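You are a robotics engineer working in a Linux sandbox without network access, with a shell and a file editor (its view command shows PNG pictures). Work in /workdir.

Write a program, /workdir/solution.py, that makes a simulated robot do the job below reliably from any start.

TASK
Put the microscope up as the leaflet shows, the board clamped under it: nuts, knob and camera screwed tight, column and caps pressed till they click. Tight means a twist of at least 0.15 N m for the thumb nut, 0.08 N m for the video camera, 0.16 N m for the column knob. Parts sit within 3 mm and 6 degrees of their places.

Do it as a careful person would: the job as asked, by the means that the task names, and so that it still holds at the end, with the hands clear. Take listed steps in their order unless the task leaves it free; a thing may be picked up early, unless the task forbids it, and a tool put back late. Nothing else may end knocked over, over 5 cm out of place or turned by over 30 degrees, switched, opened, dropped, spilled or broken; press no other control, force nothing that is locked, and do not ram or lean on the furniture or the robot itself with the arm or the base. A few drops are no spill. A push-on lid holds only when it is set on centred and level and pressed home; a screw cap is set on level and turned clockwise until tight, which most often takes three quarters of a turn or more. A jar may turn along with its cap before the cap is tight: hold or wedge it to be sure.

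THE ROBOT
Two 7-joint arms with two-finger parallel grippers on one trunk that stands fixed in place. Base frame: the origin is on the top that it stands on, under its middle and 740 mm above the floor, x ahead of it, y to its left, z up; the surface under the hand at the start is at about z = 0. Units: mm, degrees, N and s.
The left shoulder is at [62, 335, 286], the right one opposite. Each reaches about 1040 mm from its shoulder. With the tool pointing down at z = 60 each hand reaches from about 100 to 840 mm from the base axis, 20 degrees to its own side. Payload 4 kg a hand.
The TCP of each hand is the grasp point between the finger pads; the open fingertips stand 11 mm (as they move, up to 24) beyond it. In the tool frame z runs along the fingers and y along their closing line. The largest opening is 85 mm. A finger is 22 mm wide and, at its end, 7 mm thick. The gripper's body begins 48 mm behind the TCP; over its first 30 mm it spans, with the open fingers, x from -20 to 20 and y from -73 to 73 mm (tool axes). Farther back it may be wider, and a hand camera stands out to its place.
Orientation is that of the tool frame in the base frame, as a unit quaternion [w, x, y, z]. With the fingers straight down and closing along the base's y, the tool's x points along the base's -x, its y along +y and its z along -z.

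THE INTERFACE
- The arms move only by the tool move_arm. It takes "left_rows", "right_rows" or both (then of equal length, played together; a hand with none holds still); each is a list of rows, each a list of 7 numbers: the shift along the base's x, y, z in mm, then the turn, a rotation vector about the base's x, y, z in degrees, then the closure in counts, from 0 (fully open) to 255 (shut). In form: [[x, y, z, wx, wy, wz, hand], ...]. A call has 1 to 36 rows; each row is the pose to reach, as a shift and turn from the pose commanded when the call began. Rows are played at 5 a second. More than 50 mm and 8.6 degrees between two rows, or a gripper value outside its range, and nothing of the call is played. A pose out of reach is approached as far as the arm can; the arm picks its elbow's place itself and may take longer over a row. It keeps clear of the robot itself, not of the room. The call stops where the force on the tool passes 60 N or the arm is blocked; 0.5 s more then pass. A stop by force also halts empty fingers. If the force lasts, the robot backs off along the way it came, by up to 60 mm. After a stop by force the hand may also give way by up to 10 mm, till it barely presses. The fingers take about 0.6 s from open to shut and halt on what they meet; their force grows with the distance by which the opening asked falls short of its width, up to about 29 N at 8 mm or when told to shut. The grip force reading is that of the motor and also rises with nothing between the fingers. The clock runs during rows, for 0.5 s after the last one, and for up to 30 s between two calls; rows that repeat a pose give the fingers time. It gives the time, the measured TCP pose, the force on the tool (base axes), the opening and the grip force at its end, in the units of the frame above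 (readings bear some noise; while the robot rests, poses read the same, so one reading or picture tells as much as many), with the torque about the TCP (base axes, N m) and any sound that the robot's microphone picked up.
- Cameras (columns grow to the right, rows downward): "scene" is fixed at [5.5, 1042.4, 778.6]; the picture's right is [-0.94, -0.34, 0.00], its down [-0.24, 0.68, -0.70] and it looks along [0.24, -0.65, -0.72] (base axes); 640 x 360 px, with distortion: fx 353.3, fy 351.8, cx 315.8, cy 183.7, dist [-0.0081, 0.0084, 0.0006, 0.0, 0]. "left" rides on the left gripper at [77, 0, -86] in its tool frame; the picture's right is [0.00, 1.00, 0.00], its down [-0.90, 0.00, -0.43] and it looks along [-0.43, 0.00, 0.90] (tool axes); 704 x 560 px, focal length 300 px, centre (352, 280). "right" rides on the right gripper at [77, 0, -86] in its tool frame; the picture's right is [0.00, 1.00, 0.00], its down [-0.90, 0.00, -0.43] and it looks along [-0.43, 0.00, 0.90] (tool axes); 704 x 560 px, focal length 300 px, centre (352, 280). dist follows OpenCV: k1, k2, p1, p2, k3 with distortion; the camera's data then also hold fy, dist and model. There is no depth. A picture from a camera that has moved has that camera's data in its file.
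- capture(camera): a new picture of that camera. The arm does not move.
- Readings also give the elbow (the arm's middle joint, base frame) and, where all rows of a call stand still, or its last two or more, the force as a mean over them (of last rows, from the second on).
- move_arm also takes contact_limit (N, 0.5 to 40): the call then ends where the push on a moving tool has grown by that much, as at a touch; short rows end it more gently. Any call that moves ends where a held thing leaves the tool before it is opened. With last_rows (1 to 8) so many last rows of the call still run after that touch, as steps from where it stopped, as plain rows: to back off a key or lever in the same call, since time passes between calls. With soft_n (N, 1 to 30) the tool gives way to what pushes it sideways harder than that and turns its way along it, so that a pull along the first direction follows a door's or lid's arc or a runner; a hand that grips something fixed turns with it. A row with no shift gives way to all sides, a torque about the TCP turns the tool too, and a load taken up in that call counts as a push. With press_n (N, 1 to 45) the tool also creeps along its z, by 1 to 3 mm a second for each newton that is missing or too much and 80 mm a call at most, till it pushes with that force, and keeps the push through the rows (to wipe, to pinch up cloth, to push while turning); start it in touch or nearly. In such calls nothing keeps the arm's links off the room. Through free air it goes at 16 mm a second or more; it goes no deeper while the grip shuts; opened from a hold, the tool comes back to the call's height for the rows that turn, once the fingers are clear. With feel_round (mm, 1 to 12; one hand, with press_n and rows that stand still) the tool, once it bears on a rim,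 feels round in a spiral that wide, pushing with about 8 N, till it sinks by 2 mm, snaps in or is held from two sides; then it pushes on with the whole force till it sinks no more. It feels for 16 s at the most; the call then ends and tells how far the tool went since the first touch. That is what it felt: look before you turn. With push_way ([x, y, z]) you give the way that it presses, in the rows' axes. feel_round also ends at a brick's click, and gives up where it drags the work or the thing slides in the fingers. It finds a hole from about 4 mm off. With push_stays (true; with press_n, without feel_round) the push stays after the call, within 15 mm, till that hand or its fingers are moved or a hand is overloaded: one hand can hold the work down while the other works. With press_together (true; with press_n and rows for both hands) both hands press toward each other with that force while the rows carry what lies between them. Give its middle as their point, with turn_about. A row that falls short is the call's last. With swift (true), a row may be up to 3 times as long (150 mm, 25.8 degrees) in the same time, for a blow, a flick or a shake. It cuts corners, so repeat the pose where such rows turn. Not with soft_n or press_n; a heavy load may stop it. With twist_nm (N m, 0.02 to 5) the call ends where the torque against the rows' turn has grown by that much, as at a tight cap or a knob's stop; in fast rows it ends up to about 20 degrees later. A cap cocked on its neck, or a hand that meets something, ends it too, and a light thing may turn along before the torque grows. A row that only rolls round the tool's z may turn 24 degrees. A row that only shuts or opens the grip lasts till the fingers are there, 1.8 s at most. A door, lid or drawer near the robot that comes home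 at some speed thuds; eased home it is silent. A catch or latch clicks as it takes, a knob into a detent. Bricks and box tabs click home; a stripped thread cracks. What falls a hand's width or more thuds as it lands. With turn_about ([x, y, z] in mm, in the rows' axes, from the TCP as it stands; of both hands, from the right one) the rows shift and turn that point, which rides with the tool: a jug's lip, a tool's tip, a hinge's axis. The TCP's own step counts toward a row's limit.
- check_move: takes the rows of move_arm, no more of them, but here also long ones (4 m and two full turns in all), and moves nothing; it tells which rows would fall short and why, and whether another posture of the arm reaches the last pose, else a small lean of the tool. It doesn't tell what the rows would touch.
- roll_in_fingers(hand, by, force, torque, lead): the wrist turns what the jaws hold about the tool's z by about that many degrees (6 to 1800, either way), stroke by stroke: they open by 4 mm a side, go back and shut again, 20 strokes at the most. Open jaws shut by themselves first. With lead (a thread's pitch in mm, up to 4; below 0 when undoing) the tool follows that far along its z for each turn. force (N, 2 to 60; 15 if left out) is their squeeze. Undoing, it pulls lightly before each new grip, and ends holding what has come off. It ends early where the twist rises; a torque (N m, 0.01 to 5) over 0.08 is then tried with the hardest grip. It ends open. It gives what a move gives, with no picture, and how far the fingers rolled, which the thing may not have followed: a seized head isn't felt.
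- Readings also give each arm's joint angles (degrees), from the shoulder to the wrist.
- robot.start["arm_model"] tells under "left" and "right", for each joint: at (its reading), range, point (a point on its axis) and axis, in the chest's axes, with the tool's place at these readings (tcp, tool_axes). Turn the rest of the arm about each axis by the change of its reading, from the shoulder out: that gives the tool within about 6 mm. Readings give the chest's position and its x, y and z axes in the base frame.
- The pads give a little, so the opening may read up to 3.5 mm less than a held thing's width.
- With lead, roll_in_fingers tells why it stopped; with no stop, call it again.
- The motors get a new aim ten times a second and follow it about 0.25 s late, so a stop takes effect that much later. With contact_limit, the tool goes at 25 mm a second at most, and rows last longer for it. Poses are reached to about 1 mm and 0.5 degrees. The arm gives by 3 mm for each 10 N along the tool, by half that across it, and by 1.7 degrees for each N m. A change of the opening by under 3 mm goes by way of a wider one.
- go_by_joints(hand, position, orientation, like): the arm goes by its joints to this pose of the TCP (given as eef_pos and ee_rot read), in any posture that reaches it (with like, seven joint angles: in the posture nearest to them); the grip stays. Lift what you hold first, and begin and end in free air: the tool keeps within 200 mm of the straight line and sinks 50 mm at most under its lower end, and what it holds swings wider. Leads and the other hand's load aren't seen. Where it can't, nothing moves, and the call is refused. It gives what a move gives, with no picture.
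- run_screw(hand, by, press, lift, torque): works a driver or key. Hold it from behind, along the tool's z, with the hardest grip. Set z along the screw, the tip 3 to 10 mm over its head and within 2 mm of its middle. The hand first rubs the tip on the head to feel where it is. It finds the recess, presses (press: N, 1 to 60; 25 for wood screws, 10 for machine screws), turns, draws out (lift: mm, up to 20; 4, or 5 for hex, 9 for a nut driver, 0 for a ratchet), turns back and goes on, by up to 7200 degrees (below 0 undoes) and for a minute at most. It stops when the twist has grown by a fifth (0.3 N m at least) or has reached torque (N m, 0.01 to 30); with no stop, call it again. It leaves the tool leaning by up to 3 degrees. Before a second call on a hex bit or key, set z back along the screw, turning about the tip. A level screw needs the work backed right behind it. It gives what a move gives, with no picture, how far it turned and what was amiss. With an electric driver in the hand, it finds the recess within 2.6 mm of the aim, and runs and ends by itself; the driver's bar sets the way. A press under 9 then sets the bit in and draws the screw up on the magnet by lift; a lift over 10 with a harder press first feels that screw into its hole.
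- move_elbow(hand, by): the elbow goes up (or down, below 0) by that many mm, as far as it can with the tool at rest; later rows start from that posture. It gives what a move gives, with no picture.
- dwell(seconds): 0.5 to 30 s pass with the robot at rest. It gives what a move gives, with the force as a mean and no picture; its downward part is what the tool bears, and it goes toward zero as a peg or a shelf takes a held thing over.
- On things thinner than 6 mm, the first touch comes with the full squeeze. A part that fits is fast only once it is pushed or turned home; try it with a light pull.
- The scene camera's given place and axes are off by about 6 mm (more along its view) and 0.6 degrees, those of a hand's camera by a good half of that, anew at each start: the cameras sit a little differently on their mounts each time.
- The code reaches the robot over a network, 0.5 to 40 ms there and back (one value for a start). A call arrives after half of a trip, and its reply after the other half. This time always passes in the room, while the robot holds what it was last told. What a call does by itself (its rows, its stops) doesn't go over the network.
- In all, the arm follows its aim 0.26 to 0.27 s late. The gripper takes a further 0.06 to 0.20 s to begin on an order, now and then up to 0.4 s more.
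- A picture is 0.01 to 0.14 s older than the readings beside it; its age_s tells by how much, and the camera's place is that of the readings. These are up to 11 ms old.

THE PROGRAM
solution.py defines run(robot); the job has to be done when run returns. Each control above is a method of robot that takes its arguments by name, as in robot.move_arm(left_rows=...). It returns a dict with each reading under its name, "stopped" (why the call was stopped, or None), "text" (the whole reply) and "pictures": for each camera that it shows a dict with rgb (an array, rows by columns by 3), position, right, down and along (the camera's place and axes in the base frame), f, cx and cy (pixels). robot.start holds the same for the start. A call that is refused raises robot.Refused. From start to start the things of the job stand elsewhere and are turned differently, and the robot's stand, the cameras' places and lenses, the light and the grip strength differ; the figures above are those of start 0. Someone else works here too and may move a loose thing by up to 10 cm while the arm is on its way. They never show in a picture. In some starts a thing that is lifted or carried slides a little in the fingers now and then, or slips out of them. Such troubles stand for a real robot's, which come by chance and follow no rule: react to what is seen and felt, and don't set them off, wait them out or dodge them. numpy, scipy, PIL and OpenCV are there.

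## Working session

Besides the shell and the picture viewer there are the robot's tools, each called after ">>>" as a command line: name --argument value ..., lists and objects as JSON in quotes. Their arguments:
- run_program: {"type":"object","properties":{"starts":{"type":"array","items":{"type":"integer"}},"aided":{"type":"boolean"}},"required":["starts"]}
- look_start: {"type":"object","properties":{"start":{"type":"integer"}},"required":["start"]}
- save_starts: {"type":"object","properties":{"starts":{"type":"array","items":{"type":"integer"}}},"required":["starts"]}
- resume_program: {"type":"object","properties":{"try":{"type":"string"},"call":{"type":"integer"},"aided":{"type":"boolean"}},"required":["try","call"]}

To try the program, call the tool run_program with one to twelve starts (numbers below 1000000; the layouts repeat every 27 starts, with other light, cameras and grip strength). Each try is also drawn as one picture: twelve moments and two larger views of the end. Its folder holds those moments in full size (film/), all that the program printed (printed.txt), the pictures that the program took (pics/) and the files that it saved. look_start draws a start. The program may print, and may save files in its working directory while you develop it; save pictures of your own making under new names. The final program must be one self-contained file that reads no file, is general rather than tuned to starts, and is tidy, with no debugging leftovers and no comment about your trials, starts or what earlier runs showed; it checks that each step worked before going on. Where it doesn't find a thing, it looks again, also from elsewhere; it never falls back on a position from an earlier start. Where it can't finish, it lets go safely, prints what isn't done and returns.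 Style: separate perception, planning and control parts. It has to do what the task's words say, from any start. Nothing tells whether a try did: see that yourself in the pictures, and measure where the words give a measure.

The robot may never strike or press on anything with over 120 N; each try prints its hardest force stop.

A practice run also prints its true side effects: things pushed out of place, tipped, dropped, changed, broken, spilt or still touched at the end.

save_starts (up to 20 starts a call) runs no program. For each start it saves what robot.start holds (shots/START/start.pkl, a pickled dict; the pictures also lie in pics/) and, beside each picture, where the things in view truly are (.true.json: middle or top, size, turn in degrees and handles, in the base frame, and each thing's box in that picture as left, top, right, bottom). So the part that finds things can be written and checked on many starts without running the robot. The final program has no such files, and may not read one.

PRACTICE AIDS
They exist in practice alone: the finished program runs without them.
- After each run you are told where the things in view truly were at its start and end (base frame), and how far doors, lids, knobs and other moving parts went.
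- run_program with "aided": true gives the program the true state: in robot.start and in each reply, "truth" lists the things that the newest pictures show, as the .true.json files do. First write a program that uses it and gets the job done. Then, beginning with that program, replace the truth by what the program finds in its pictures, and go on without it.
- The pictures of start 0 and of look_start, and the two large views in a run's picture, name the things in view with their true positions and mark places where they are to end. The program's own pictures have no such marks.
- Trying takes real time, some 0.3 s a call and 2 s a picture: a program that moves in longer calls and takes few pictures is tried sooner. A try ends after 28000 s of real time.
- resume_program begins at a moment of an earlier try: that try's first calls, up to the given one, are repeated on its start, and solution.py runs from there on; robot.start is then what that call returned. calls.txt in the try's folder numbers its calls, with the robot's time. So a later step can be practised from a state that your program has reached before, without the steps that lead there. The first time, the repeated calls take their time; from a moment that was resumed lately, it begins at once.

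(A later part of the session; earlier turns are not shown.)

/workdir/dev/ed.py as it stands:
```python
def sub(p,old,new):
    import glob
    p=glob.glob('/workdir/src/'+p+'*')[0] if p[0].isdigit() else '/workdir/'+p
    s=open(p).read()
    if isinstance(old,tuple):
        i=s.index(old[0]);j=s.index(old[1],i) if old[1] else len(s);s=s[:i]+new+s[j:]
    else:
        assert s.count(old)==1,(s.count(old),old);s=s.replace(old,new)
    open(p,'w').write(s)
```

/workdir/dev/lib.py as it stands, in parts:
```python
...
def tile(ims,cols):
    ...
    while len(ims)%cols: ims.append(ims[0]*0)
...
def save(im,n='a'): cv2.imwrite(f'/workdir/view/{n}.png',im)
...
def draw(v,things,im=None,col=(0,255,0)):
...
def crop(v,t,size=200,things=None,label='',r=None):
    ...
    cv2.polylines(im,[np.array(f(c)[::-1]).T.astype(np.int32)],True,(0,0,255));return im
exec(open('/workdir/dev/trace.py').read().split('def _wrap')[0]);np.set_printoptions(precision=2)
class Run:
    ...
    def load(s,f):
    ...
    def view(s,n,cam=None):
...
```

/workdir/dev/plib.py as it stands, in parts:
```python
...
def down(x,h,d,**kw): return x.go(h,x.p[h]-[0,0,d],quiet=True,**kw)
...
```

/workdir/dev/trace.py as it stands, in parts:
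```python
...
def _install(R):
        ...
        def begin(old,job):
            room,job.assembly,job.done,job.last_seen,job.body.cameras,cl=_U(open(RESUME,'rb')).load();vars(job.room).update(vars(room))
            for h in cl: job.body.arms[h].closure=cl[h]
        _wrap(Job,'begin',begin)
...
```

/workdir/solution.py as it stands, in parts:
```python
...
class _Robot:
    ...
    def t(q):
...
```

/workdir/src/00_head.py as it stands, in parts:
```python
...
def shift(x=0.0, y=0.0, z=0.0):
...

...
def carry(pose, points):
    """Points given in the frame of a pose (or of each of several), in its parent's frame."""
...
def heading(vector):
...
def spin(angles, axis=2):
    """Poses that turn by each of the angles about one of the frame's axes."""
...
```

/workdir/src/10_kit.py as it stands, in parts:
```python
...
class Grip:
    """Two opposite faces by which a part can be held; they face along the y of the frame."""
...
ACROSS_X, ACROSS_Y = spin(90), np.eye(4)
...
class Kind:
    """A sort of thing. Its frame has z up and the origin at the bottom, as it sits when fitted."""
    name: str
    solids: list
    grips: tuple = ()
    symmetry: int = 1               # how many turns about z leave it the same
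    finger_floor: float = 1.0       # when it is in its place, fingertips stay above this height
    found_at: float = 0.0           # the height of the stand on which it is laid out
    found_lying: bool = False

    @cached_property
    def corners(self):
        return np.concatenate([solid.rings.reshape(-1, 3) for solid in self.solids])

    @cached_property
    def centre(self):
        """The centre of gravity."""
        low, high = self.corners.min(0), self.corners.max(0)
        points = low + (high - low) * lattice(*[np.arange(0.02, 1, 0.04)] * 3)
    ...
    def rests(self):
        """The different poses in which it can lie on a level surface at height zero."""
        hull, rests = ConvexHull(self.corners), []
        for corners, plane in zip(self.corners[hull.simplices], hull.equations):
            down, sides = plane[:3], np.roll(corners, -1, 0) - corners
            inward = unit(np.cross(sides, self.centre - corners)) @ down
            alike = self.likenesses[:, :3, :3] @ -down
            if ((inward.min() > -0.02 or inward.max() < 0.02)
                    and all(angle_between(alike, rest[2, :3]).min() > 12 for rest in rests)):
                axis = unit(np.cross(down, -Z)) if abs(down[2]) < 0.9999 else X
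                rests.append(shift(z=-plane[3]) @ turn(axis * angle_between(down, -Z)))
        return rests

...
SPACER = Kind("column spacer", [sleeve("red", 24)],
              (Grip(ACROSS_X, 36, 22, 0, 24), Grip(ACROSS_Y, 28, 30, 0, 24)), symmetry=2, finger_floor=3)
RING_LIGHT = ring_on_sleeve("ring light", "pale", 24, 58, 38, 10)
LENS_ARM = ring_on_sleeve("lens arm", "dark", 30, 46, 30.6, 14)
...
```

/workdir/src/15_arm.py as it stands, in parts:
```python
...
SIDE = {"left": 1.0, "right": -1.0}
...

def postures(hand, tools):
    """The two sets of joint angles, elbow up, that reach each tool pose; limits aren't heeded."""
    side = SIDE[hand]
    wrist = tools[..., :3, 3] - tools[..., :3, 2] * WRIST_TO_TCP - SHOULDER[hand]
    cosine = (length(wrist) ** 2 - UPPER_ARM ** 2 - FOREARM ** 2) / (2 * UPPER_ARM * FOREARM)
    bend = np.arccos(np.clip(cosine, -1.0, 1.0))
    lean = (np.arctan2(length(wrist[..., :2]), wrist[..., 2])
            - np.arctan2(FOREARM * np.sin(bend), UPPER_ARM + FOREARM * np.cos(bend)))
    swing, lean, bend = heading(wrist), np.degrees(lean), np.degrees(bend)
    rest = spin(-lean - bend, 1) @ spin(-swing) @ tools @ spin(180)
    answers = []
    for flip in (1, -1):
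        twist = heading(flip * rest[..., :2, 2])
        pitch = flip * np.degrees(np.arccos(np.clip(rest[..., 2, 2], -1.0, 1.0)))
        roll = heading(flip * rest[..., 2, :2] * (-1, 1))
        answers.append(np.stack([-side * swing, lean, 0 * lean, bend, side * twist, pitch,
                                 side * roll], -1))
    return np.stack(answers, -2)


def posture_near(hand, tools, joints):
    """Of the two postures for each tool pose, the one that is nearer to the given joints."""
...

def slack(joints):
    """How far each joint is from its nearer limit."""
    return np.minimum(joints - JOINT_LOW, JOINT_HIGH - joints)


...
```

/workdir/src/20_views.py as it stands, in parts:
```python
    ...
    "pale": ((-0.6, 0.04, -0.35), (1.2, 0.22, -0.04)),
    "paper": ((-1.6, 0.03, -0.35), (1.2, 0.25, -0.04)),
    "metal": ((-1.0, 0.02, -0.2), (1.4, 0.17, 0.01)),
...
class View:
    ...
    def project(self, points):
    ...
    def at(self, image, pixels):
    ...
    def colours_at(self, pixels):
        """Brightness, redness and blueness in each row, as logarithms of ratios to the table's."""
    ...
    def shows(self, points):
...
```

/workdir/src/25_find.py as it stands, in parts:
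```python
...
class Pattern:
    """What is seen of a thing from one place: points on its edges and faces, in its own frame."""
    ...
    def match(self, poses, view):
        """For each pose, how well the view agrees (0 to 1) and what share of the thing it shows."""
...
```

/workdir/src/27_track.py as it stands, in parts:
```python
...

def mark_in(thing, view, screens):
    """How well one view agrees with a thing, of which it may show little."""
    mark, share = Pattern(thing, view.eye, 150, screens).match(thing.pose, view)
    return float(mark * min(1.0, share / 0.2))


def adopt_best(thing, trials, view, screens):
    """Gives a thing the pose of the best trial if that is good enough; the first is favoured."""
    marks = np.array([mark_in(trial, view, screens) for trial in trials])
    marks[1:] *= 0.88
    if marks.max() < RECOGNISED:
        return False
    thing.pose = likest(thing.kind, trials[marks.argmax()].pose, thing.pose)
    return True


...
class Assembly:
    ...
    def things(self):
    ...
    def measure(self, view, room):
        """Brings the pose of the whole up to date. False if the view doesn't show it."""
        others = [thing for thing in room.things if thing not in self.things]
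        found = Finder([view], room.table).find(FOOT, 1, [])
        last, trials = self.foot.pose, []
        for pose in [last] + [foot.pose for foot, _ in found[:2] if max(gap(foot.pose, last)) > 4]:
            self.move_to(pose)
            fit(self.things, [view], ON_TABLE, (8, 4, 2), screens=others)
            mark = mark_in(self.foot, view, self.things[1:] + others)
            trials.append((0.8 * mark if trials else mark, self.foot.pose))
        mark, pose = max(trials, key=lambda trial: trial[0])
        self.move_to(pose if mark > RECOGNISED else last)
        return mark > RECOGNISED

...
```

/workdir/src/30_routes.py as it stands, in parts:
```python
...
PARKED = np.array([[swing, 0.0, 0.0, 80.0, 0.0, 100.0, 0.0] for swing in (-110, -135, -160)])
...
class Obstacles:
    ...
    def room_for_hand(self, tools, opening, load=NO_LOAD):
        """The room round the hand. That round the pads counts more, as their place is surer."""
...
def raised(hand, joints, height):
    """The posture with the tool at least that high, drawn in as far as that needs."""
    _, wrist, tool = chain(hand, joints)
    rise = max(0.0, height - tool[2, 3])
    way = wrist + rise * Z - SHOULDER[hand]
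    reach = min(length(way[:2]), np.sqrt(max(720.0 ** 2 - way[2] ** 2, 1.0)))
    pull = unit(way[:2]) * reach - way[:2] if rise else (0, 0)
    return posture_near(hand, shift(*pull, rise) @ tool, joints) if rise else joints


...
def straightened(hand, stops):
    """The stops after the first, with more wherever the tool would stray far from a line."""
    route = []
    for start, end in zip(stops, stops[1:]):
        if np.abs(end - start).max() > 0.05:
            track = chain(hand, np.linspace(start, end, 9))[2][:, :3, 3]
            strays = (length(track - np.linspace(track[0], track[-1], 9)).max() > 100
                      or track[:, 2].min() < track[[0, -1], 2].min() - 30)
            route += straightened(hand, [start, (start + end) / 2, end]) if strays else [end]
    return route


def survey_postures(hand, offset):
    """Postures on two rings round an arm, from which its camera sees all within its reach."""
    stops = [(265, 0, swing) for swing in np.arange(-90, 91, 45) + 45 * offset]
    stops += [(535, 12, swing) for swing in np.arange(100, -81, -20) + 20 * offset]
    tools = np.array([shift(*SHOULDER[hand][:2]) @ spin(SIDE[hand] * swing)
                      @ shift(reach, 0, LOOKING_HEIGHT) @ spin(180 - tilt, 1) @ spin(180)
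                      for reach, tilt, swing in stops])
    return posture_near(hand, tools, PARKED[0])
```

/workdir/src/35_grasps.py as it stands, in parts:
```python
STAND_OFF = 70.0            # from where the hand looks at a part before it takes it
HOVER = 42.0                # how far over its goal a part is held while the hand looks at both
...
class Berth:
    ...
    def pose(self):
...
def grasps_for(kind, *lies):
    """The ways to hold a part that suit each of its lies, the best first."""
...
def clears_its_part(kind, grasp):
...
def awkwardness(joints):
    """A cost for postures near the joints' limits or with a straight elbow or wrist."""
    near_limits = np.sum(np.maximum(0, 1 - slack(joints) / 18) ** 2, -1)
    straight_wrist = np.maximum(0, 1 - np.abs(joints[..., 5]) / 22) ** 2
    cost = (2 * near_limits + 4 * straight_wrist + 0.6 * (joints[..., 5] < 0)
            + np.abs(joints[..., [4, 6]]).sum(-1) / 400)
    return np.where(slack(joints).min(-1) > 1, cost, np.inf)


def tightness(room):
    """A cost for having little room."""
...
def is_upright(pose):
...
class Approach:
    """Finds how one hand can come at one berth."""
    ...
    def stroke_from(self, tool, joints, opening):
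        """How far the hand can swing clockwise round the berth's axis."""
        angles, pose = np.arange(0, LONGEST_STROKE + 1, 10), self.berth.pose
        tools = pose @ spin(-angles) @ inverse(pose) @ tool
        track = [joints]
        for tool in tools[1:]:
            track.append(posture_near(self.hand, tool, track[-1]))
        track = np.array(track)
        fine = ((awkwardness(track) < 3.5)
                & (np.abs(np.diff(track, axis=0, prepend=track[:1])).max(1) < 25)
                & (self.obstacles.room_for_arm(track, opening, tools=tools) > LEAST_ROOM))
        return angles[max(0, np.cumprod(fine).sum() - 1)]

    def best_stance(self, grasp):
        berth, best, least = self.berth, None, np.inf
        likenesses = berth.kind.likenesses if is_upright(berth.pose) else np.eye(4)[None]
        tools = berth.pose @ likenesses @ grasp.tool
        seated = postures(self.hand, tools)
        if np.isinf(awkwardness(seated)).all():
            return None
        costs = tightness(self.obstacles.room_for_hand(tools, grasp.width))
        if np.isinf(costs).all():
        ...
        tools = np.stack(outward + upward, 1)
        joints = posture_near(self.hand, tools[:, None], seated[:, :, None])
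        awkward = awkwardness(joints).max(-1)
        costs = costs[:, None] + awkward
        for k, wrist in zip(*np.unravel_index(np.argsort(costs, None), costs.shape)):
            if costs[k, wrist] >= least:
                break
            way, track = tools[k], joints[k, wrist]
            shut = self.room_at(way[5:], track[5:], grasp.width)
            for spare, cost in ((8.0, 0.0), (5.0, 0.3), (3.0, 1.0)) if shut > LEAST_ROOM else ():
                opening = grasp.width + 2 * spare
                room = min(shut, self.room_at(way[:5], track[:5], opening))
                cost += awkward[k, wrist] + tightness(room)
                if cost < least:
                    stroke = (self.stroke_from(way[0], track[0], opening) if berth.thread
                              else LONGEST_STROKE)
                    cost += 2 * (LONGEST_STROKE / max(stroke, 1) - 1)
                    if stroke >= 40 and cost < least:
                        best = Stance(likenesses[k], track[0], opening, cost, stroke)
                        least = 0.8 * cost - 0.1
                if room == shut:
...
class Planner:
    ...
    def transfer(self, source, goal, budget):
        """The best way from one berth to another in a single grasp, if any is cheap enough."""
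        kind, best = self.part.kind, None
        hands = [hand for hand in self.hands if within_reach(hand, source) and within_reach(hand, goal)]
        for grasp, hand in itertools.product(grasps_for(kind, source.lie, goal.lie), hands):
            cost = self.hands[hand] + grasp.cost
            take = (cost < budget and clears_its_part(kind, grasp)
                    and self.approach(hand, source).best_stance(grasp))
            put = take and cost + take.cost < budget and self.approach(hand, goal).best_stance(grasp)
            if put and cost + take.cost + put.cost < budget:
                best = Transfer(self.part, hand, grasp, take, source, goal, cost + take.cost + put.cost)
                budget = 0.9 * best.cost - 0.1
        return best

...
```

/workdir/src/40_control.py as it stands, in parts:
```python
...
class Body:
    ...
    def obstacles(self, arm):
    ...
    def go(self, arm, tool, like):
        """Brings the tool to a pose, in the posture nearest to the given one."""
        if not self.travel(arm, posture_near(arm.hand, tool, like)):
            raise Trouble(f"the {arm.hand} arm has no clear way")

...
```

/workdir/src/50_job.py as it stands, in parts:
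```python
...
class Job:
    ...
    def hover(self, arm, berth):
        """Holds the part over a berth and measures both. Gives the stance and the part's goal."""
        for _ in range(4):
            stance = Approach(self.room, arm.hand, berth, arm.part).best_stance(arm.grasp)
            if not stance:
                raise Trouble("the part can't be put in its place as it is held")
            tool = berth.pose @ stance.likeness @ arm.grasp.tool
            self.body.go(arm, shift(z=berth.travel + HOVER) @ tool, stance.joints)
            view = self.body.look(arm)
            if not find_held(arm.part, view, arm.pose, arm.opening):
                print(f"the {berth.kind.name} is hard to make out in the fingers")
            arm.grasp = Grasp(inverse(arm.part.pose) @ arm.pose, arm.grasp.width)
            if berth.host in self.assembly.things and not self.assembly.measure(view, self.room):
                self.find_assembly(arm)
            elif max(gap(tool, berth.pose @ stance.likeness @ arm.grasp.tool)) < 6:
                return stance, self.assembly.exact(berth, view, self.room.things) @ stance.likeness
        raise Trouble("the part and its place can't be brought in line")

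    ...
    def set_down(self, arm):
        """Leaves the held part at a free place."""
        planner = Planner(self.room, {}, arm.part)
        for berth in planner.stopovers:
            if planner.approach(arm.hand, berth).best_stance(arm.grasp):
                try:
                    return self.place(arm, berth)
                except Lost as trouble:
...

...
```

```bash
cd /workdir; python - <<'E'
exec(open('/workdir/dev/ed.py').read())
sub('35',('    def best_stance(self','            shut = self.room_at'),'''    def best_stance(self, grasp, flipped):
        berth, best, least = self.berth, None, np.inf
        likenesses = berth.kind.likenesses if is_upright(berth.pose) else np.eye(4)[None]
        tools = berth.pose @ likenesses @ grasp.tool
        if np.isinf(awkwardness(posture(self.hand, tools, flipped))).all():
            return None
        costs = tightness(self.obstacles.room_for_hand(tools, grasp.width))
        if np.isinf(costs).all():
            return None
        outward = [tools @ shift(z=-back) for back in (0, 8, 20, 40, STAND_OFF)]
        upward = [shift(z=rise) @ tools for rise in np.linspace(0, berth.travel + HOVER, 5)]
        tools = np.stack(outward + upward, 1)
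        joints = posture(self.hand, tools, flipped)
        awkward = awkwardness(joints).max(-1)
        for k in np.argsort(costs + awkward):
            if costs[k] + awkward[k] >= least:
                break
            way, track = tools[k], joints[k]
''')
sub('35','awkward[k, wrist] + tightness','awkward[k] + tightness')
sub('35',('        for grasp, hand in itertools.product(grasps_for','            if put and cost'),'''        grasps = grasps_for(kind, source.lie, goal.lie)
        for grasp, hand, flipped in itertools.product(grasps, hands, (False, True)):
            cost = self.hands[hand] + grasp.cost + 1.2 * flipped
            take = (cost < budget and clears_its_part(kind, grasp)
                    and self.approach(hand, source).best_stance(grasp, flipped))
            put = (take and cost + take.cost < budget
                   and self.approach(hand, goal).best_stance(grasp, flipped))
''')
sub('35','''    cost = (2 * near_limits + 4 * straight_wrist + 0.6 * (joints[..., 5] < 0)
            + np.abs(joints[..., [4, 6]]).sum(-1) / 400)
    return np.where(slack(joints).min(-1) > 1, cost, np.inf)''','''    cost = 2 * near_limits + 4 * straight_wrist + np.abs(joints[..., [4, 6]]).sum(-1) / 400
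    return np.where((slack(joints).min(-1) > 1) & (np.abs(joints[..., 5]) > 10), cost, np.inf)''')
sub('35','np.abs(joints[..., 5]) / 22','np.abs(joints[..., 5]) / 30')
sub('15',('def postures(hand','    side = SIDE'),'''def posture(hand, tools, flipped=False):
    """The joint angles, elbow up, that reach each tool pose; limits aren't heeded.

    A flipped wrist bends backward. It can't be flipped while the hand holds something."""
''')
sub('15',('    answers = []','def slack'),'''    sign = -1 if flipped else 1
    twist = heading(sign * rest[..., :2, 2])
    pitch = sign * np.degrees(np.arccos(np.clip(rest[..., 2, 2], -1.0, 1.0)))
    roll = heading(sign * rest[..., 2, :2] * (-1, 1))
    return np.stack([-side * swing, lean, 0 * lean, bend, side * twist, pitch, side * roll], -1)


def is_flipped(joints):
    return bool(joints[5] < 0)


''')
sub('30','posture_near(hand, shift(*pull, rise) @ tool, joints)','posture(hand, shift(*pull, rise) @ tool, is_flipped(joints))')
sub('30','posture_near(hand, tools, PARKED[0])','posture(hand, tools)')
sub('30','''                      or track[:, 2].min()''','''                      or np.abs(end - start).max() > 130 or track[:, 2].min()''')
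sub('35',('        track = [joints]','        fine = (('),'''        track = posture(self.hand, tools, is_flipped(joints))
''')
sub('40','posture_near(arm.hand, tool, like)','posture(arm.hand, tool, is_flipped(like))')
sub('50','''            stance = Approach(self.room, arm.hand, berth, arm.part).best_stance(arm.grasp)''','''            approach = Approach(self.room, arm.hand, berth, arm.part)
            stance = approach.best_stance(arm.grasp, is_flipped(arm.joints))''')
sub('50','.best_stance(arm.grasp):','.best_stance(arm.grasp, is_flipped(arm.joints)):')
E
grep -n "posture_near\|postures(" src/*.py; cat dev/plan0.py; ./mk 021_start7/rec/state511.pkl
```

```text
src/30_routes.py:130:def survey_postures(hand, offset):
src/50_job.py:31:                for joints in survey_postures(hand, offset):
src/50_job.py:46:                 for joints in survey_postures(hand, offset) if self.body.cameras[hand].calibrated]
exec(open('/workdir/dev/lib.py').read())
def room_of(s):
    T,_,tb=load_found(s,0);fr=[t for t in T if t.kind is FULL_RACK][0];T.remove(fr)
    T+=[Thing(RACK,fr.pose),Thing(SCREEN,fr.pose@SCREEN_IN_RACK),Thing(ROBOT_STAND,np.eye(4))]+[Thing(BOARD_STAND,t.pose@shift(z=-12)) for t in T if t.kind is BOARD]
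    return Room(tb,T,tb.clutter[tb.clutter[:,2]>10],True)
def plan_all(s,room,verbose):
    foot=[t for t in room.things if t.kind is FOOT][0];hosts={FOOT:foot};done=[];line=[];T0=time.process_time()
    for ph in PHASES:
        goals=[Berth(st.kind,st.place,hosts[st.host],st.travel,st) for st in ph]
        for n in range(8):
            if not goals: break
            t0=time.process_time();parts=[t for t in room.things if t.kind in [g.kind for g in goals] and t not in done]
            tr=next(filter(None,(plan_transfer(room,{'left':0,'right':0},[t for t in parts if t.kind is g.kind],g) for g in goals)),None);dt=time.process_time()-t0
            if not tr:
                line.append(f'{goals[0].step.name} NONE {dt:.0f}s');part=[t for t in parts if t.kind is goals[0].kind][0];goal=goals[0]
            else:
                part=tr.part;goal=tr.goal;put=Approach(room,tr.hand,tr.goal,part).best_stance(tr.grasp)
                a=part.pose@tr.take.likeness@tr.grasp.tool;b=tr.goal.pose@put.likeness@tr.grasp.tool
                txt='%s %s %.1f=%.1f+%.1f+%.1f w%.0f tilt %.0f/%.0f'%(goal.step.name if goal.step else part.kind.name+' VIA '+(goal.host.kind.name if goal.host else ''),tr.hand[0],tr.cost,tr.grasp.cost,tr.take.cost,put.cost,tr.grasp.width,np.degrees(np.arcsin(a[2,0])),np.degrees(np.arcsin(b[2,0])))+(' str %d'%put.stroke if goal.thread else '')+' %.1fs'%dt
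                if verbose: print(txt,'tip',carry(tr.grasp.tool,(0,0,fingertip(tr.grasp.width))).round(1),'op',tr.take.opening,put.opening)
                if tr.cost>10 or not goal.step or dt>6 or (goal.thread and put.stroke<100): line.append(txt)
            part.pose=goal.pose
            if goal.step:
                if goal.thread: part.pose=part.pose@shift(z=-goal.thread.run)
                goals.remove(goal);done.append(part);hosts[part.kind]=part
    print(s,'%.0fs'%(time.process_time()-T0),' | '.join(line),flush=True)
if __name__=='__main__':
    for s in map(int,sys.argv[1:]): plan_all(s,room_of(s),len(sys.argv)==2)
```

>>> resume_program --try "021_start7" --call 511

```text
start 7: the program ran to its end; ended at 1410 s after 256 calls; force stops 0; side effects: none; picture: runs/027_start7/film.png
truly, at the start (base frame, mm): microscope foot middle [217.0, 94.0, 20.0], turned 90.0 degrees; stage plate middle [220.0, 302.0, 6.0], turned 11.0 degrees; logic board middle [265.0, 413.0, 15.0], turned -60.0 degrees; board clamp middle [357.0, 351.0, 5.0], turned 46.0 degrees; column spacer middle [319.0, 299.0, 12.0], turned 175.0 degrees; column spacer middle [131.0, 452.0, 12.0], turned -117.0 degrees; ring light middle [250.0, -111.0, 12.0], turned -84.0 degrees; lens arm middle [111.0, -80.0, 15.0], turned -94.0 degrees; zoom lens middle [358.0, -274.0, 38.0], turned -115.0 degrees; screen bracket middle [372.0, -64.0, 10.0], turned -87.0 degrees; small screen middle [458.0, -220.0, 55.0], turned -95.0 degrees; side lamp middle [403.0, 183.0, 9.0], turned -125.0 degrees; side lamp middle [512.0, -159.0, 8.0], turned -179.0 degrees; thumb nut middle [337.0, 67.0, 7.0], turned 46.0 degrees; dimmer cap middle [426.0, 544.0, 8.0], turned -76.0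 degrees; thumb nut middle [462.0, 264.0, 7.0], turned 73.0 degrees
truly, at the end (base frame, mm): microscope foot middle [219.0, 93.0, 20.0], turned 89.0 degrees; stage plate middle [234.0, 93.0, 20.0], turned 89.0 degrees; logic board middle [234.0, 93.0, 25.0], turned 89.0 degrees; board clamp middle [234.0, 132.0, 27.0], turned 89.0 degrees; column spacer middle [251.0, 639.0, 12.0], turned -138.0 degrees; board clamp middle [234.0, 54.0, 27.0], turned -91.0 degrees; column spacer middle [164.0, 94.0, 56.0], turned 89.0 degrees; ring light middle [207.0, 93.0, 80.0], turned 89.0 degrees; lens arm middle [204.0, 93.0, 107.0], turned 89.0 degrees; zoom lens middle [358.0, -274.0, 38.0], turned -115.0 degrees; screen bracket middle [372.0, -64.0, 10.0], turned -87.0 degrees; small screen middle [458.0, -220.0, 55.0], turned -95.0 degrees; side lamp middle [403.0, 183.0, 9.0], turned -125.0 degrees; side lamp middle [512.0, -159.0, 8.0], turned -179.0 degrees; thumb nut middle [235.0, 135.0, 38.0], turned 47.0 degrees; dimmer cap middle [275.0, 20.0, 22.0], turned -156.0 degrees
Not done: upper spacer, screen bracket, column knob, zoom lens, video camera, right side lamp, left side lamp, screen.
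END t 1410 cpu 30
```

```bash
cd /workdir; grep -v "^   #" runs/027_start7/log.txt | sed 's/  */ /g' | cut -c1-150
```

```text
== column call 0 t 0 cpu 0
 PLAN column left cost 5.4 w 24 z [ 0. 82. -57.] tip [ 0. 0.7 66.4] from [441.9 418. 8.3] 0s
 again v2 column True marks 0.83 0.84 delta [-0.4 0.6 0.8 -0.2 0. -0.4]
 held v3 column False marks 0.28 0.18 0.29 0.28 delta [ 0. -0. 0. 0. 0. 0.]
the column is hard to make out in the fingers
 measure v3 foot True marks 0.61 delta [-1.2 -1.3 0. -0. -0. -0.2]
 lowered column to 0.3 side [-2.8 1.6]
 measure v4 foot True marks 0.74 0.13 delta [ 0.6 1.2 -0. -0. -0. -0.1]
 sits v4 column True marks 0.72 0.73 delta [-0.1 -0.8 -0.3 -0.8 -0.2 0. ]
column: done
== lower spacer call 27 t 992 cpu 2
 PLAN lower spacer left cost 4.4 w 28 z [-57. 0. -82.] tip [-1.7 0. 9.3] from [319.2 299.3 12. ] 6s
 again v5 column spacer True marks 0.92 0.87 delta [ 0.5 1.2 -0. -0. 0. -0.3]
lower spacer: the column spacer slipped out of the fingers
== lower spacer call 39 t 1018 cpu 8
 SEEK column spacer [237.1 138.9 189.8] v9 (array([342.6, 264.7, 12. ]), array([ 0., -0., -1.]))
 PLAN lower spacer left cost 4.9 w 28 z [-57. 0. -82.] tip [-5.7 0. 9.3] from [130.5 453.1 12. ] 1s
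 again v10 column spacer True marks 0.86 0.86 delta [-1.5 -1. -0. -0. -0. 1.4]
 held v11 column spacer True marks 0.78 0.33 0.78 0.78 delta [-0. -0. 0. 0.1 -0.2 0. ]
 measure v11 foot True marks 0.65 0.28 delta [ 0.8 0.7 -0. -0. 0. 0.3]
 exact column [ 0.1 0. -0. -0. -0.1 -0. ]
 lowered column spacer to 0.5 side [0.5 0.1]
 measure v12 foot True marks 0.75 0.21 delta [ 0.6 -0.2 0. -0. 0. -0. ]
 exact column [-0.2 0.2 -0. -0. 0. -0.1]
 sits v12 column spacer True marks 0.86 0.85 delta [-0.2 -0.2 -0.2 0.3 -0.6 0.1]
lower spacer: done
== ring light call 81 t 1101 cpu 11
 PLAN ring light left cost 3.0 w 18 z [ 0. 12. -99.] tip [ -0. -30.3 2.5] from [ 256.2 -110.3 7.6] 1s
 again v13 ring light True marks 0.38 0.06 delta [-0.8 0.1 -0. 0. -0. 0. ]
 held v14 ring light True marks 0.42 0.36 0.35 0.37 delta [ 0.5 0.2 0.1 0.1 -0.1 -1.2]
 measure v14 foot True marks 0.73 delta [-1.3 -0.6 -0. 0. -0. -0.1]
 exact column [-0.3 0.5 0. 0.1 0. -0.1]
 lowered ring light to 0.5 side [-0. 0.4]
 measure v15 foot True marks 0.73 delta [-0.3 0.2 -0. 0. -0. 0. ]
 exact column [-0.1 0.5 -0. 0.1 0. -0. ]
 sits v15 ring light True marks 0.64 0.64 delta [ 0. -0.2 0.4 1. 0. 0. ]
ring light: done
== lens arm call 112 t 1158 cpu 13
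 PLAN lens arm left cost 2.3 w 18 z [ 0. 12. -99.] tip [ -0. -33.3 2.6] from [119.8 -80.2 10.9] 1s
 again v16 lens arm True marks 0.83 0.19 0.83 delta [ 0.7 -0.2 -0. -0. 0. 0.1]
 held v17 lens arm True marks 0.28 0.70 0.69 0.70 delta [ 0.7 -0.2 -8.8 -4.2 0.3 -0.5]
 measure v17 foot True marks 0.82 0.41 delta [ 1.4 -0.4 -0. -0. 0. 0. ]
 held v18 lens arm True marks 0.72 0.72 0.72 0.72 delta [ 0.1 0.1 0.3 0. -0.1 0.3]
 measure v18 foot True marks 0.80 0.20 delta [-0.3 -0.1 -0. -0. 0. 0.1]
 exact column [ 0.3 0.1 -0. -0.1 0. 0. ]
 lowered lens arm to -0.2 side [ 0. -0.]
 measure v19 foot True marks 0.73 delta [ 0.7 0.7 -0. 0. 0. -0. ]
 exact column [ 0.2 -0.2 -0. -0. 0. 0. ]
 sits v19 lens arm True marks 0.85 0.85 delta [-0.4 0. -0.7 0.5 0.1 -0.1]
lens arm: done
== upper spacer call 143 t 1213 cpu 15
 PLAN upper spacer VIA [ 272. -100. 18.] left cost 13.4 w 28 z [-71. 0. 71.] tip [-9. 0. 10.6] from [342.6 264.7 12. ] 5s
 again v20 column spacer True marks 0.87 0.88 delta [-3. 0.8 1. 0.1 -0. -0. ]
 held v21 column spacer True marks 0.66 0.69 0.69 0.70 delta [-1.7 0.1 -0.2 -0.3 -0.8 0.3]
 lowered column spacer to -2.6 side [ 0. -0.5]
== upper spacer call 168 t 1266 cpu 21
 PLAN upper spacer left cost 5.6 w 28 z [-71. 0. -71.] tip [-9. 0. 10.8] from [ 260. -100. 18.] 0s
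 again v22 column spacer True marks 0.88 0.88 delta [-0.6 -1.4 -1.1 -0. -0.5 0.2]
 held v23 column spacer True marks 0.71 0.73 0.56 0.73 delta [ 0.2 -0.1 -0.2 0. -0.9 -0.2]
 measure v23 foot False marks 0.29 0.10 delta [-0. 0. 0. 0. 0. -0.]
 SEEK foot [216.4 93.9 9. ] v27 (array([216.5, 92.8, 9.2]), array([0., 0., 1.]))
 held v28 column spacer True marks 0.74 0.39 0.80 0.86 delta [ 1.9 -0.1 -1.6 0. -7. -0.2]
 measure v28 foot True marks 0.35 0.19 delta [-0.3 0.6 -0. 0. 0. -0.5]
 held v29 column spacer True marks 0.87 0.82 0.87 0.83 delta [ 0.2 -0.1 -0.1 -0.1 -0.6 -0.1]
 measure v29 foot False marks 0.00 delta [ 0. 0. 0. -0. 0. -0.]
 SEEK foot [215.9 92.6 9.2] v50 None
upper spacer: the foot isn't to be found
 held v51 column spacer True marks 0.20 0.78 0.78 0.78 delta [-7.6 -0.4 -0.1 -0.3 15.1 -0.2]
Giving up: the part can't be put in its place as it is held.
Giving up: the column spacer slipped out of the fingers.
Not done: upper spacer, screen bracket, column knob, zoom lens, video camera, right side lamp, left side lamp, screen.
END t 1410 cpu 30
```

```bash
cd /workdir && cat > /tmp/a.py <<'E'
exec(open('/workdir/dev/lib.py').read())
R=Run('027_start7');ims=[]
for n in (3,23,29):
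    A,v,room=R.load(f'measure{n}');t=R.load(f'held{n}')[0]
    ims.append(cv2.resize(draw(v,A.things+[t]),None,fx=.62,fy=.62,interpolation=cv2.INTER_AREA))
c=[]
for n in (5,20,22,13):
    t,v,*_=R.load(f'again{n}');c.append(crop(v,t,260,things=[] if n!=13 else None,label=str(n)))
t,v,*_=R.load('held3');c.append(crop(v,t,260,r=120))
save(tile([tile(ims,3),tile(c,5)],1))
E
python /tmp/a.py; ./lg 027_start7 18 26 150; ./lg 027_start7 36 39
```

```text
 #18 976 l 4x[-0.2 -0.5 -14.8 0.1 -0.1 -0.1 255] conta=3.5 -> [184.8 91.8 122.8] F [-1 0.4 -1.2] Tz -0.02 op 24.1 q3 -1 
 #19 977 l 1x[0.2 0.4 0 0 -0.1 -0.1 255] -> [184.7 92.2 122.7] F [-0.4 -0.3 -0.9] Tz -0.01 op 24.1 q3 -1 
 #20 979 l 10x[0 0 -10.9 0 0 0 255] conta=3.5 -> [183.9 92.1 113.5] F [-2.9 0.9 -0.9] Tz 0.03 op 24.1 q3 -1 TOUCH 
 #21 981 l 12x[-0.4 0.2 -14.2 0 0 0 255] conta=3.5 -> [184 91.9 113.3] F [-2.3 1.1 0.3] Tz 0.03 op 24.1 q3 -1 TOUCH 
 #22 985 l 6x[0 0 0 0 0 0 255] press=8.0 feel_=4 -> [182.1 94.1 93.7] F [2.4 -1.2 -6.4] Tz -0.03 op 24.1 q3 -2 it sank and bears again, or is held fro
 #23 987 l 6x[0 0 0 0 0 0 255] press=1.0 -> [182.2 94 93.6] F [3.5 -1.7 -1.3] Tz -0.06 op 24.1 q3 -2 
 lowered column to 0.3 side [-2.8 1.6]
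 #24 989 l 6x[0 0 0 0 0 0 255] press=1.0 -> [182.2 94 93.6] F [3.1 -1.1 -2.1] Tz -0.08 op 24.1 q3 -2 
 #25 990 l 1x[0 0 0 0 0 0 135] -> [181.2 94.2 92.7] F [0 0.5 -0.2] Tz -0.01 op 40.4 q3 -2 
 #26 992 l 9x[56.4 -0.4 41.4 0 0 0 135] -> [237.8 93.5 134.7] F [0.7 -0.3 -0.1] Tz -0.01 op 40.4 q3 0 
 measure v4 foot True marks 0.74 0.13 delta [0.6 1.2 0 0 0 -0.1]
 sits v4 column True marks 0.72 0.73 delta [-0.1 -0.8 -0.3 -0.8 -0.2 0]
column: done
== lower spacer call 27 t 992 cpu 2
 PLAN lower spacer left cost 4.4 w 28 z [-57 0 -82] tip [-1.7 0 9.3] from [319.2 299.3 12] 6s
 #36 1011 l 1x[0 0 0 0 0 0 255] -> [330.7 297.1 29.2] F [-0.4 0.3 -0.5] Tz 0.00 op 28.0 q3 0 
 #37 1014 l 12x[0 0 45 0 0 0 255] conta=9.0 -> [330.2 297.2 74.3] F [0.3 -0.4 0.1] Tz 0.03 op 28.0 q3 0 
 #38 1016 l J -> [330.3 296 130] F [0.8 0.5 -0.2] Tz -0.01 op 28.0 q3 0 
 #39 1018 l J -> [242.6 128.3 207.1] F [-0.5 0 0] Tz 0.06 op 0.1 q3 -1 the held thing left the tool; the commanded pose is now the 
lower spacer: the column spacer slipped out of the fingers
== lower spacer call 39 t 1018 cpu 8
```

View /workdir/view/a.png

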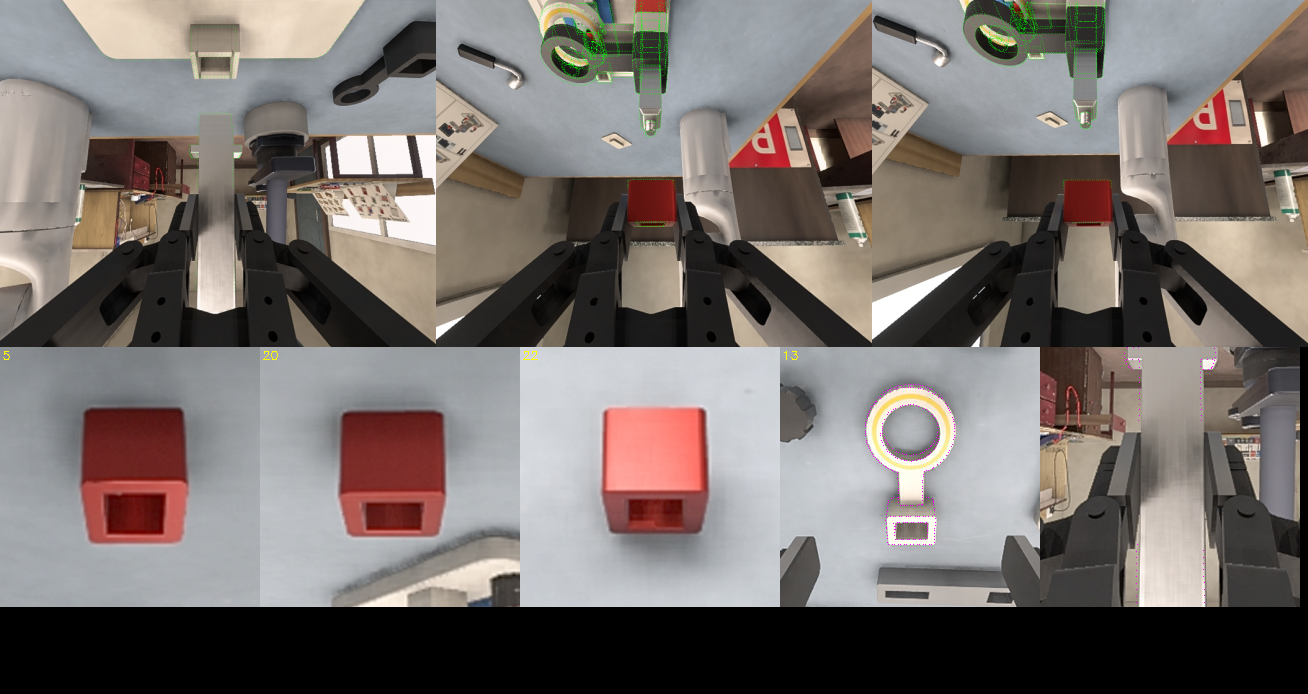

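```bash
cd /workdir && cat src/25_find.py
```

```text
def some_of(indices, count):
    return indices[np.linspace(0, len(indices) - 1, min(count, len(indices))).astype(int)]


class Pattern:
    """What is seen of a thing from one place: points on its edges and faces, in its own frame."""

    def __init__(self, thing, eye, count, screens=()):
        edges = drawn_edges(thing, eye)
        edges = edges[some_of(np.arange(len(edges)), 2 * count)]
        own = np.flatnonzero(unhidden(carry(thing.pose, edges[:, 0]), eye, [thing]))
        bare = own[unhidden(carry(thing.pose, edges[own, 0]), eye, screens)]
        self.edges, self.share = edges[some_of(bare, count)], len(bare) / max(len(own), 1)
        points, normals, colours = thing.kind.skin
        facing = np.sum(unit(carry(inverse(thing.pose), eye) - points) * normals, 1)
        inner = np.flatnonzero((facing > 0.3) & thing.kind.off_edges)
        inner = some_of(inner, 2 * count)
        inner = some_of(inner[unhidden(carry(thing.pose, points[inner]), eye, [thing, *screens])], count)
        self.spots = points[inner]
        self.bounds = np.array([COLOURS[colour] for colour in colours[inner]]).reshape(-1, 2, 3)

    def match(self, poses, view):
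        """For each pose, how well the view agrees (0 to 1) and what share of the thing it shows."""
        pixels = view.project(carry(poses, self.edges[:, 0]))
        along = unit(view.project(carry(poses, self.edges[:, 0] + self.edges[:, 1])) - pixels)
        found, shown = view.at(view.edges, pixels) / 127, view.at(view.free, pixels)
        alike = (found[..., 0] * (along[..., 1] ** 2 - along[..., 0] ** 2)
                 - found[..., 1] * 2 * along[..., 0] * along[..., 1])
        edges = np.sum(shown * np.clip(alike, 0, 1) ** 2, -1) / (shown.sum(-1) + 1)
        pixels = view.project(carry(poses, self.spots))
        right = has_colour(view.colours_at(pixels), self.bounds) & ~view.at(view.table, pixels)
        free = view.at(view.free, pixels)
        colours = np.sum(free * right, -1) / (free.sum(-1) + 0.5)
        return edges * colours, self.share * shown.sum(-1) / max(len(self.edges), 1)

    def merit(self, poses, view):
        agreement, share = self.match(poses, view)
        return agreement * np.minimum(share / 0.7, 1.0)


def edge_pixels(view, region):
    """Pixels on the ridges of edges, each twice: with either normal and the colour on that side."""
    rows, columns = np.nonzero(view.ridges & region & (view.free > 0))
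    pixels, found = np.c_[columns, rows], view.edges[rows, columns].astype(float)
    normals = spin(heading(found) / 2)[:, :2, 0]
    pixels, normals = np.vstack([pixels, pixels]), np.vstack([normals, -normals])
    return pixels, normals, view.colours_at(pixels + 2.2 * normals)


def anchors(thing, count):
    """Places round a resting thing's outline from above: a point, the way inward and the colour."""
    eye = thing.centre + 1e5 * Z
    points, ways, first, second = (thing.kind.edges @ thing.pose[:3, :3].T).transpose(1, 0, 2)
    points = points + thing.pose[:3, 3]
    rim = np.flatnonzero(((first[:, 2] > 0.05) != (second[:, 2] > 0.05)) & (np.abs(ways[:, 2]) < 0.2))
    rim = rim[unhidden(points[rim], eye, [thing])]
    inward = unit(np.cross(ways[rim], Z))
    inward *= -np.sign(np.sum(inward * (first + second)[rim], 1))[:, None]
    outer = unhidden((points[rim] - 2 * inward) * (1, 1, 0), eye, [thing])
    chosen = some_of(np.flatnonzero(outer)[np.argsort(heading(points[rim][outer] - thing.centre))],
                     count + 1)[:count]
    nearest = cKDTree(thing.points).query(points[rim][chosen] + 2 * inward[chosen])[1]
    return list(zip(points[rim][chosen], inward[chosen], thing.kind.skin[2][nearest]))


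def apart(poses, merits, kind, count):
    """The indices of the best poses that differ from each other by more than a fit would mend."""
    places, left, chosen = carry(poses, [kind.centre])[:, 0], merits.copy(), []
    while len(chosen) < count and left.max(initial=0) > 0.1:
        chosen.append(left.argmax())
        alike = (poses[chosen[-1]] @ kind.likenesses)[:, :3, :3].reshape(-1, 9)
        aligned = (poses[:, :3, :3].reshape(-1, 9) @ alike.T).max(1) > 2.7
        left[aligned & (length(places - places[chosen[-1]]) < 10)] = 0
    return chosen


def better_half(marks):
    marks = np.sort(marks)
    return marks[(len(marks) - 1) // 2:].sum() / (len(marks) // 2 + 1.2)


def agreement(thing, views, screens=()):
    """How well the better half of the views that show a thing agree with it; None without any."""
    marks = []
    for view in views:
        if view.shows(thing.points[::7]).mean() > 0.3:
            mark, share = Pattern(thing, view.eye, 80, screens).match(thing.pose, view)
            if share > 0.35:
                marks.append(mark)
    return better_half(marks) if marks else None


def overlap(one, other):
    """Whether two things would take up much of the same space."""
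    if length(one.centre - other.centre) > one.kind.radius + other.kind.radius:
        return False
    for a, b in ((one, other), (other, one)):
        points = carry(inverse(b.pose) @ a.pose, a.kind.skin[0][::3] - a.kind.skin[1][::3])
        inside = [solid.depth_of(points, filled=True) > 1 for solid in b.kind.solids]
        if np.any(inside, 0).mean() > 0.12:
            return True
    return False


class Finder:
    """Finds things that lie on the table, wherever the views show them."""

    def __init__(self, views, table):
        self.views, self.table = views, table
        self.ridges = [edge_pixels(view, cv2.dilate(view.table.view(np.uint8), np.ones((61, 61))) > 0)
                       for view in views]

    def pass_over(self, thing):
        """Leaves a thing's own edges out of further searches."""
        for k, (view, ridge) in enumerate(zip(self.views, self.ridges)):
            kept = view.at(view.mask_of(carry(thing.pose, thing.kind.corners), 3), ridge[0]) == 0
            self.ridges[k] = [part[kept] for part in ridge]

    def guesses_in(self, view, ridge, resting, marks, pattern):
        """The poses in which one of the marks on a thing's outline falls on an edge of its colour."""
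        pixels, normals, colours = ridge
        poses = []
        for point, inward, colour in marks:
            kept = has_colour(colours, np.array(COLOURS[colour]))
            places = view.on_level(pixels[kept], point[2])
            along = view.on_level(pixels[kept] + normals[kept, ::-1] * (1, -1), point[2]) - places
            kept = (length(places - view.eye) < 2 * view.eye[2]) & (self.table.depth_of(places) > -30)
            turned = spin(heading(along[kept]) - 90 - heading(inward))
            turned[:, :3, 3] = places[kept]
            poses.append(turned @ (shift(*-point) @ resting.pose))
        poses = np.concatenate(poses)
        for spots in (slice(0, None, 9), slice(4, None, 5)):
            pixels = view.project(carry(poses, pattern.spots[spots]))
            right = has_colour(view.colours_at(pixels), pattern.bounds[spots]) & ~view.at(view.table, pixels)
            free = view.at(view.free, pixels)
            poses = poses[np.sum(right * free, 1) > 0.6 * free.sum(1)]
        return poses[apart(poses, pattern.merit(poses, view), resting.kind, 5)]

    def guesses(self, resting):
        """Poses of a thing that rests in one way, with the merit of each in all the views."""
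        marks, pattern = anchors(resting, 8), Pattern(resting, resting.centre + 1e5 * Z, 36)
        poses = np.concatenate([self.guesses_in(view, ridge, resting, marks, pattern)
                                for view, ridge in zip(self.views, self.ridges)])
        matches = np.array([pattern.match(poses, view) for view in self.views])
        return poses, np.array([better_half(marks[shares > 0.5]) for marks, shares in matches.T])

    def find(self, kind, count, known, rests=None):
        """The best things of a kind, with their agreements, where none of the known ones is."""
        found = [self.guesses(Thing(kind, rest)) for rest in rests or kind.usual_rests]
        poses, merits = (np.concatenate(part) for part in zip(*found))
        things = [Thing(kind, pose) for pose in poses[apart(poses, merits, kind, 12 * count)]]
        things = [thing for thing in things if not any(overlap(thing, other) for other in known)]
        marks, chosen = {}, []
        for thing in things[:4 * count]:
            views = best_views(thing, self.views, 7)
            fit([thing], views, ON_TABLE, (30, 15, 6, 3) if kind is LEAFLET else (6, 3), screens=known)
            if kind.found_lying:
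                fit([thing], views, LEANING, (3, 2), screens=known)
            marks[thing] = agreement(thing, views, known) or 0.0
        for thing in sorted(marks, key=marks.get, reverse=True):
            if not any(overlap(thing, other) for other in known + chosen):
                chosen.append(thing)
        return [(thing, marks[thing]) for thing in chosen]


def best_views(thing, views, count):
    """The nearest views that show most of a thing."""
    points = thing.points[::7]
    showing = [view for view in views if view.shows(points).mean() > 0.4]
    return sorted(showing or views, key=lambda view: length(view.eye - thing.centre))[:count]


CONVINCING = 0.4


def find_kit(views, table):
    """All that is laid out, as far as the hand cameras' views show it; calibrates those cameras."""
    sets = {camera: [view for view in views if view.camera is camera]
            for camera in dict.fromkeys(view.camera for view in views)}
    for camera, own in sets.items():
        finder, landmarks = Finder(own, table), []
        for kind in (FOOT, STAGE, BRACKET, LENS_ARM, BOARD, VIDEO, SPACER, NUT):
            landmarks += [thing for thing, mark in finder.find(kind, LAID_OUT[kind], landmarks)[:LAID_OUT[kind]]
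                          if mark > 0.6 * CONVINCING]
        calibrate(camera, own, landmarks)
    finder, things = Finder([view for view in views if view.camera.calibrated] or views, table), []
    for kind, count in LAID_OUT.items():
        found = finder.find(kind, count, things)
        for thing in [thing for thing, mark in found[:count] if mark > CONVINCING]:
            things.append(thing)
            if kind is not FULL_RACK:
                finder.pass_over(thing)
    for camera, own in sets.items():
        calibrate(camera, own, [thing for thing in things
                                if thing.kind is not LEAFLET and not thing.kind.found_lying])
    return things


def find_clutter(views, table, things):
    """Points on whatever else stands on the table: the space through which no view sees it."""
    cells = lattice(*(np.arange(low, high, 8.0) for low, high in zip(table.low + 20, table.high - 10)))
    cells = cells @ table.axes.T
    known = np.concatenate([thing.points for thing in things])
    cells = cells[cKDTree(known[known[:, 2] < 110, :2]).query(cells[:, :2])[0] > 22]
    cells = cells[np.sum([view.shows(cells) for view in views], 0) > 1]
    bare = [cv2.dilate(view.table.view(np.uint8), np.ones((9, 9))) & view.free for view in views]
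    layers = []
    for height in np.arange(14, 280, 10.0):
        cells[:, 2] = height
        cells = cells[~np.any([view.at(mask, view.project(cells)) for view, mask in zip(views, bare)], 0)]
        layers.append(cells.copy())
    return np.concatenate(layers)
```

```bash
cd /workdir && cat > /tmp/a.py <<'E'
exec(open('/workdir/dev/lib.py').read())
R=Run('027_start7')
for f in ('held3','again13','held14','again2'):
    t,v,*a=R.load(f);P=Pattern(t,v.eye,150);px=v.project(carry(t.pose,P.spots));px=px[v.at(v.free,px)>0]
    c=v.colours_at(px);print(f,P.match(t.pose,v),'table',v.at(v.table,px).mean(),np.percentile(c,(10,50,90),axis=0).T.round(2).tolist(),np.median(v.at(v.rgb,px),0),np.exp(v.table_colour)-12)
E
python /tmp/a.py
```

```text
held3 (np.float64(0.20549949861414119), np.float64(0.54)) table 0.47413793103448276 [[-0.37, -0.1, 0.22], [0.07, 0.1, 0.11], [-0.11, -0.09, -0.06]] [146. 140. 134.] [149.61 155.1  160.24]
again13 (np.float64(0.3531371283585401), np.float64(1.0)) table 0.0 [[-0.34, 0.31, 0.38], [0.03, 0.08, 0.13], [-0.66, -0.12, -0.09]] [253.5 236.  203. ] [160.22 165.79 171.09]
held14 (np.float64(0.2668581085264695), np.float64(0.62)) table 0.0 [[-0.63, 0.05, 0.36], [0.07, 0.12, 0.2], [-0.85, -0.14, -0.09]] [219.  193.5 110. ] [153.68 159.82 165.58]
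again2 (np.float64(0.8276186460651237), np.float64(1.0)) table 0.0 [[0.32, 0.49, 0.57], [0.03, 0.08, 0.1], [-0.08, -0.06, -0.03]] [245.5 233.  224.5] [133.21 138.38 142.82]
```

```bash
cd /workdir && python - <<'E'
exec(open('/workdir/dev/ed.py').read())
sub('20','''    "paper":''','''    "cream": ((-0.9, 0.02, -1.0), (1.2, 0.27, -0.03)),
    "paper":''')
sub('10','"ring light", "pale"','"ring light", "cream"')
sub('10','''    found_lying: bool = False
''','''    found_lying: bool = False
    reversible: bool = False        # whether it is the same upside down
''')
sub('10','''            if ((inward.min()''','''            if self.reversible and down[2] > 0.9:
                continue
            if ((inward.min()''')
sub('10','''Grip(ACROSS_Y, 28, 30, 0, 24)), symmetry=2, finger_floor=3)''','''Grip(ACROSS_Y, 28, 30, 0, 24)), symmetry=2, finger_floor=3,
              reversible=True)''')
sub('25','''    def match(self, poses, view):
        """For each pose, how well the view agrees (0 to 1) and what share of the thing it shows."""''','''    def match(self, poses, view, wary=True):
        """For each pose, how well the view agrees (0 to 1) and what share of the thing it shows.

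        If wary, nothing that looks like the table counts."""''')
sub('25','self.bounds) & ~view.at(view.table, pixels)\n        free','self.bounds) & ~(wary & view.at(view.table, pixels))\n        free')
sub('27',('def mark_in','def adopt_best'),'''def mark_in(things, view, screens):
    """How well one view agrees with some things, of which it may show little."""
    marks, shares = np.transpose([
        Pattern(thing, view.eye, 150, [other for other in (*things, *screens) if other is not thing])
        .match(thing.pose, view, wary=False) for thing in things])
    weights = shares * [thing.kind.radius for thing in things] + 1e-6
    return float(np.average(marks, weights=weights) * min(1.0, shares.sum() / 0.2))


''')
sub('27','mark_in(trial, view','mark_in([trial], view')
sub('27','mark_in(self.foot, view, self.things[1:] + others)','mark_in(self.things, view, others)')
sub('27','.match(poses, view)','.match(poses, view, wary=False)')
sub('dev/plan0.py','.best_stance(tr.grasp)','.best_stance(tr.grasp,is_flipped(tr.take.joints))')
sub('dev/trace.py','''            for h in cl:''','''            for t in job.room.things:
                if t.kind.reversible and t.pose[2,2]<-.9: t.pose=t.pose@shift(z=24)@spin(180,0)
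            for h in cl:''')
E
head -2 runs/027_start7/calls.txt; tail -1 runs/027_start7/calls.txt; ./mk 027_start7/rec/state143.pkl
```

```text
1 1.6 s move_arm
2 2.4 s move_arm
767 1409.9 s go_by_joints
```

>>> resume_program --try "027_start7" --call 654

```text
start 7: the program ran to its end; ended at 3904 s after 1231 calls; force stops 0; side effects: scope spacer0 on the floor; picture: runs/028_start7/film.png
truly, at the start (base frame, mm): microscope foot middle [217.0, 94.0, 20.0], turned 90.0 degrees; stage plate middle [220.0, 302.0, 6.0], turned 11.0 degrees; logic board middle [265.0, 413.0, 15.0], turned -60.0 degrees; board clamp middle [357.0, 351.0, 5.0], turned 46.0 degrees; column spacer middle [319.0, 299.0, 12.0], turned 175.0 degrees; column spacer middle [131.0, 452.0, 12.0], turned -117.0 degrees; ring light middle [250.0, -111.0, 12.0], turned -84.0 degrees; lens arm middle [111.0, -80.0, 15.0], turned -94.0 degrees; zoom lens middle [358.0, -274.0, 38.0], turned -115.0 degrees; screen bracket middle [372.0, -64.0, 10.0], turned -87.0 degrees; small screen middle [458.0, -220.0, 55.0], turned -95.0 degrees; side lamp middle [403.0, 183.0, 9.0], turned -125.0 degrees; side lamp middle [512.0, -159.0, 8.0], turned -179.0 degrees; thumb nut middle [337.0, 67.0, 7.0], turned 46.0 degrees; dimmer cap middle [426.0, 544.0, 8.0], turned -76.0 degrees; thumb nut middle [462.0, 264.0, 7.0], turned 73.0 degrees
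truly, at the end (base frame, mm): microscope foot middle [219.0, 93.0, 20.0], turned 89.0 degrees; stage plate middle [234.0, 93.0, 20.0], turned 89.0 degrees; logic board middle [234.0, 93.0, 25.0], turned 89.0 degrees; board clamp middle [234.0, 132.0, 27.0], turned 89.0 degrees; column spacer middle [164.0, 94.0, 56.0], turned 89.0 degrees; ring light middle [207.0, 93.0, 80.0], turned 89.0 degrees; lens arm middle [204.0, 93.0, 166.0], turned 89.0 degrees; zoom lens middle [358.0, -274.0, 38.0], turned -115.0 degrees; screen bracket middle [372.0, -64.0, 10.0], turned -87.0 degrees; small screen middle [458.0, -220.0, 55.0], turned -95.0 degrees; side lamp middle [403.0, 183.0, 9.0], turned -125.0 degrees; side lamp middle [512.0, -159.0, 8.0], turned -179.0 degrees; thumb nut middle [235.0, 135.0, 38.0], turned 47.0 degrees; dimmer cap middle [275.0, 20.0, 22.0], turned -156.0 degrees; thumb nut middle [233.0, 51.0, 38.0], turned 52.0 degrees; dimmer cap middle [277.0, 164.0, 22.0], turned 142.0 degrees
Not done: upper spacer, screen bracket, column knob, zoom lens, video camera, right side lamp, left side lamp, screen.
END t 3904 cpu 78
```

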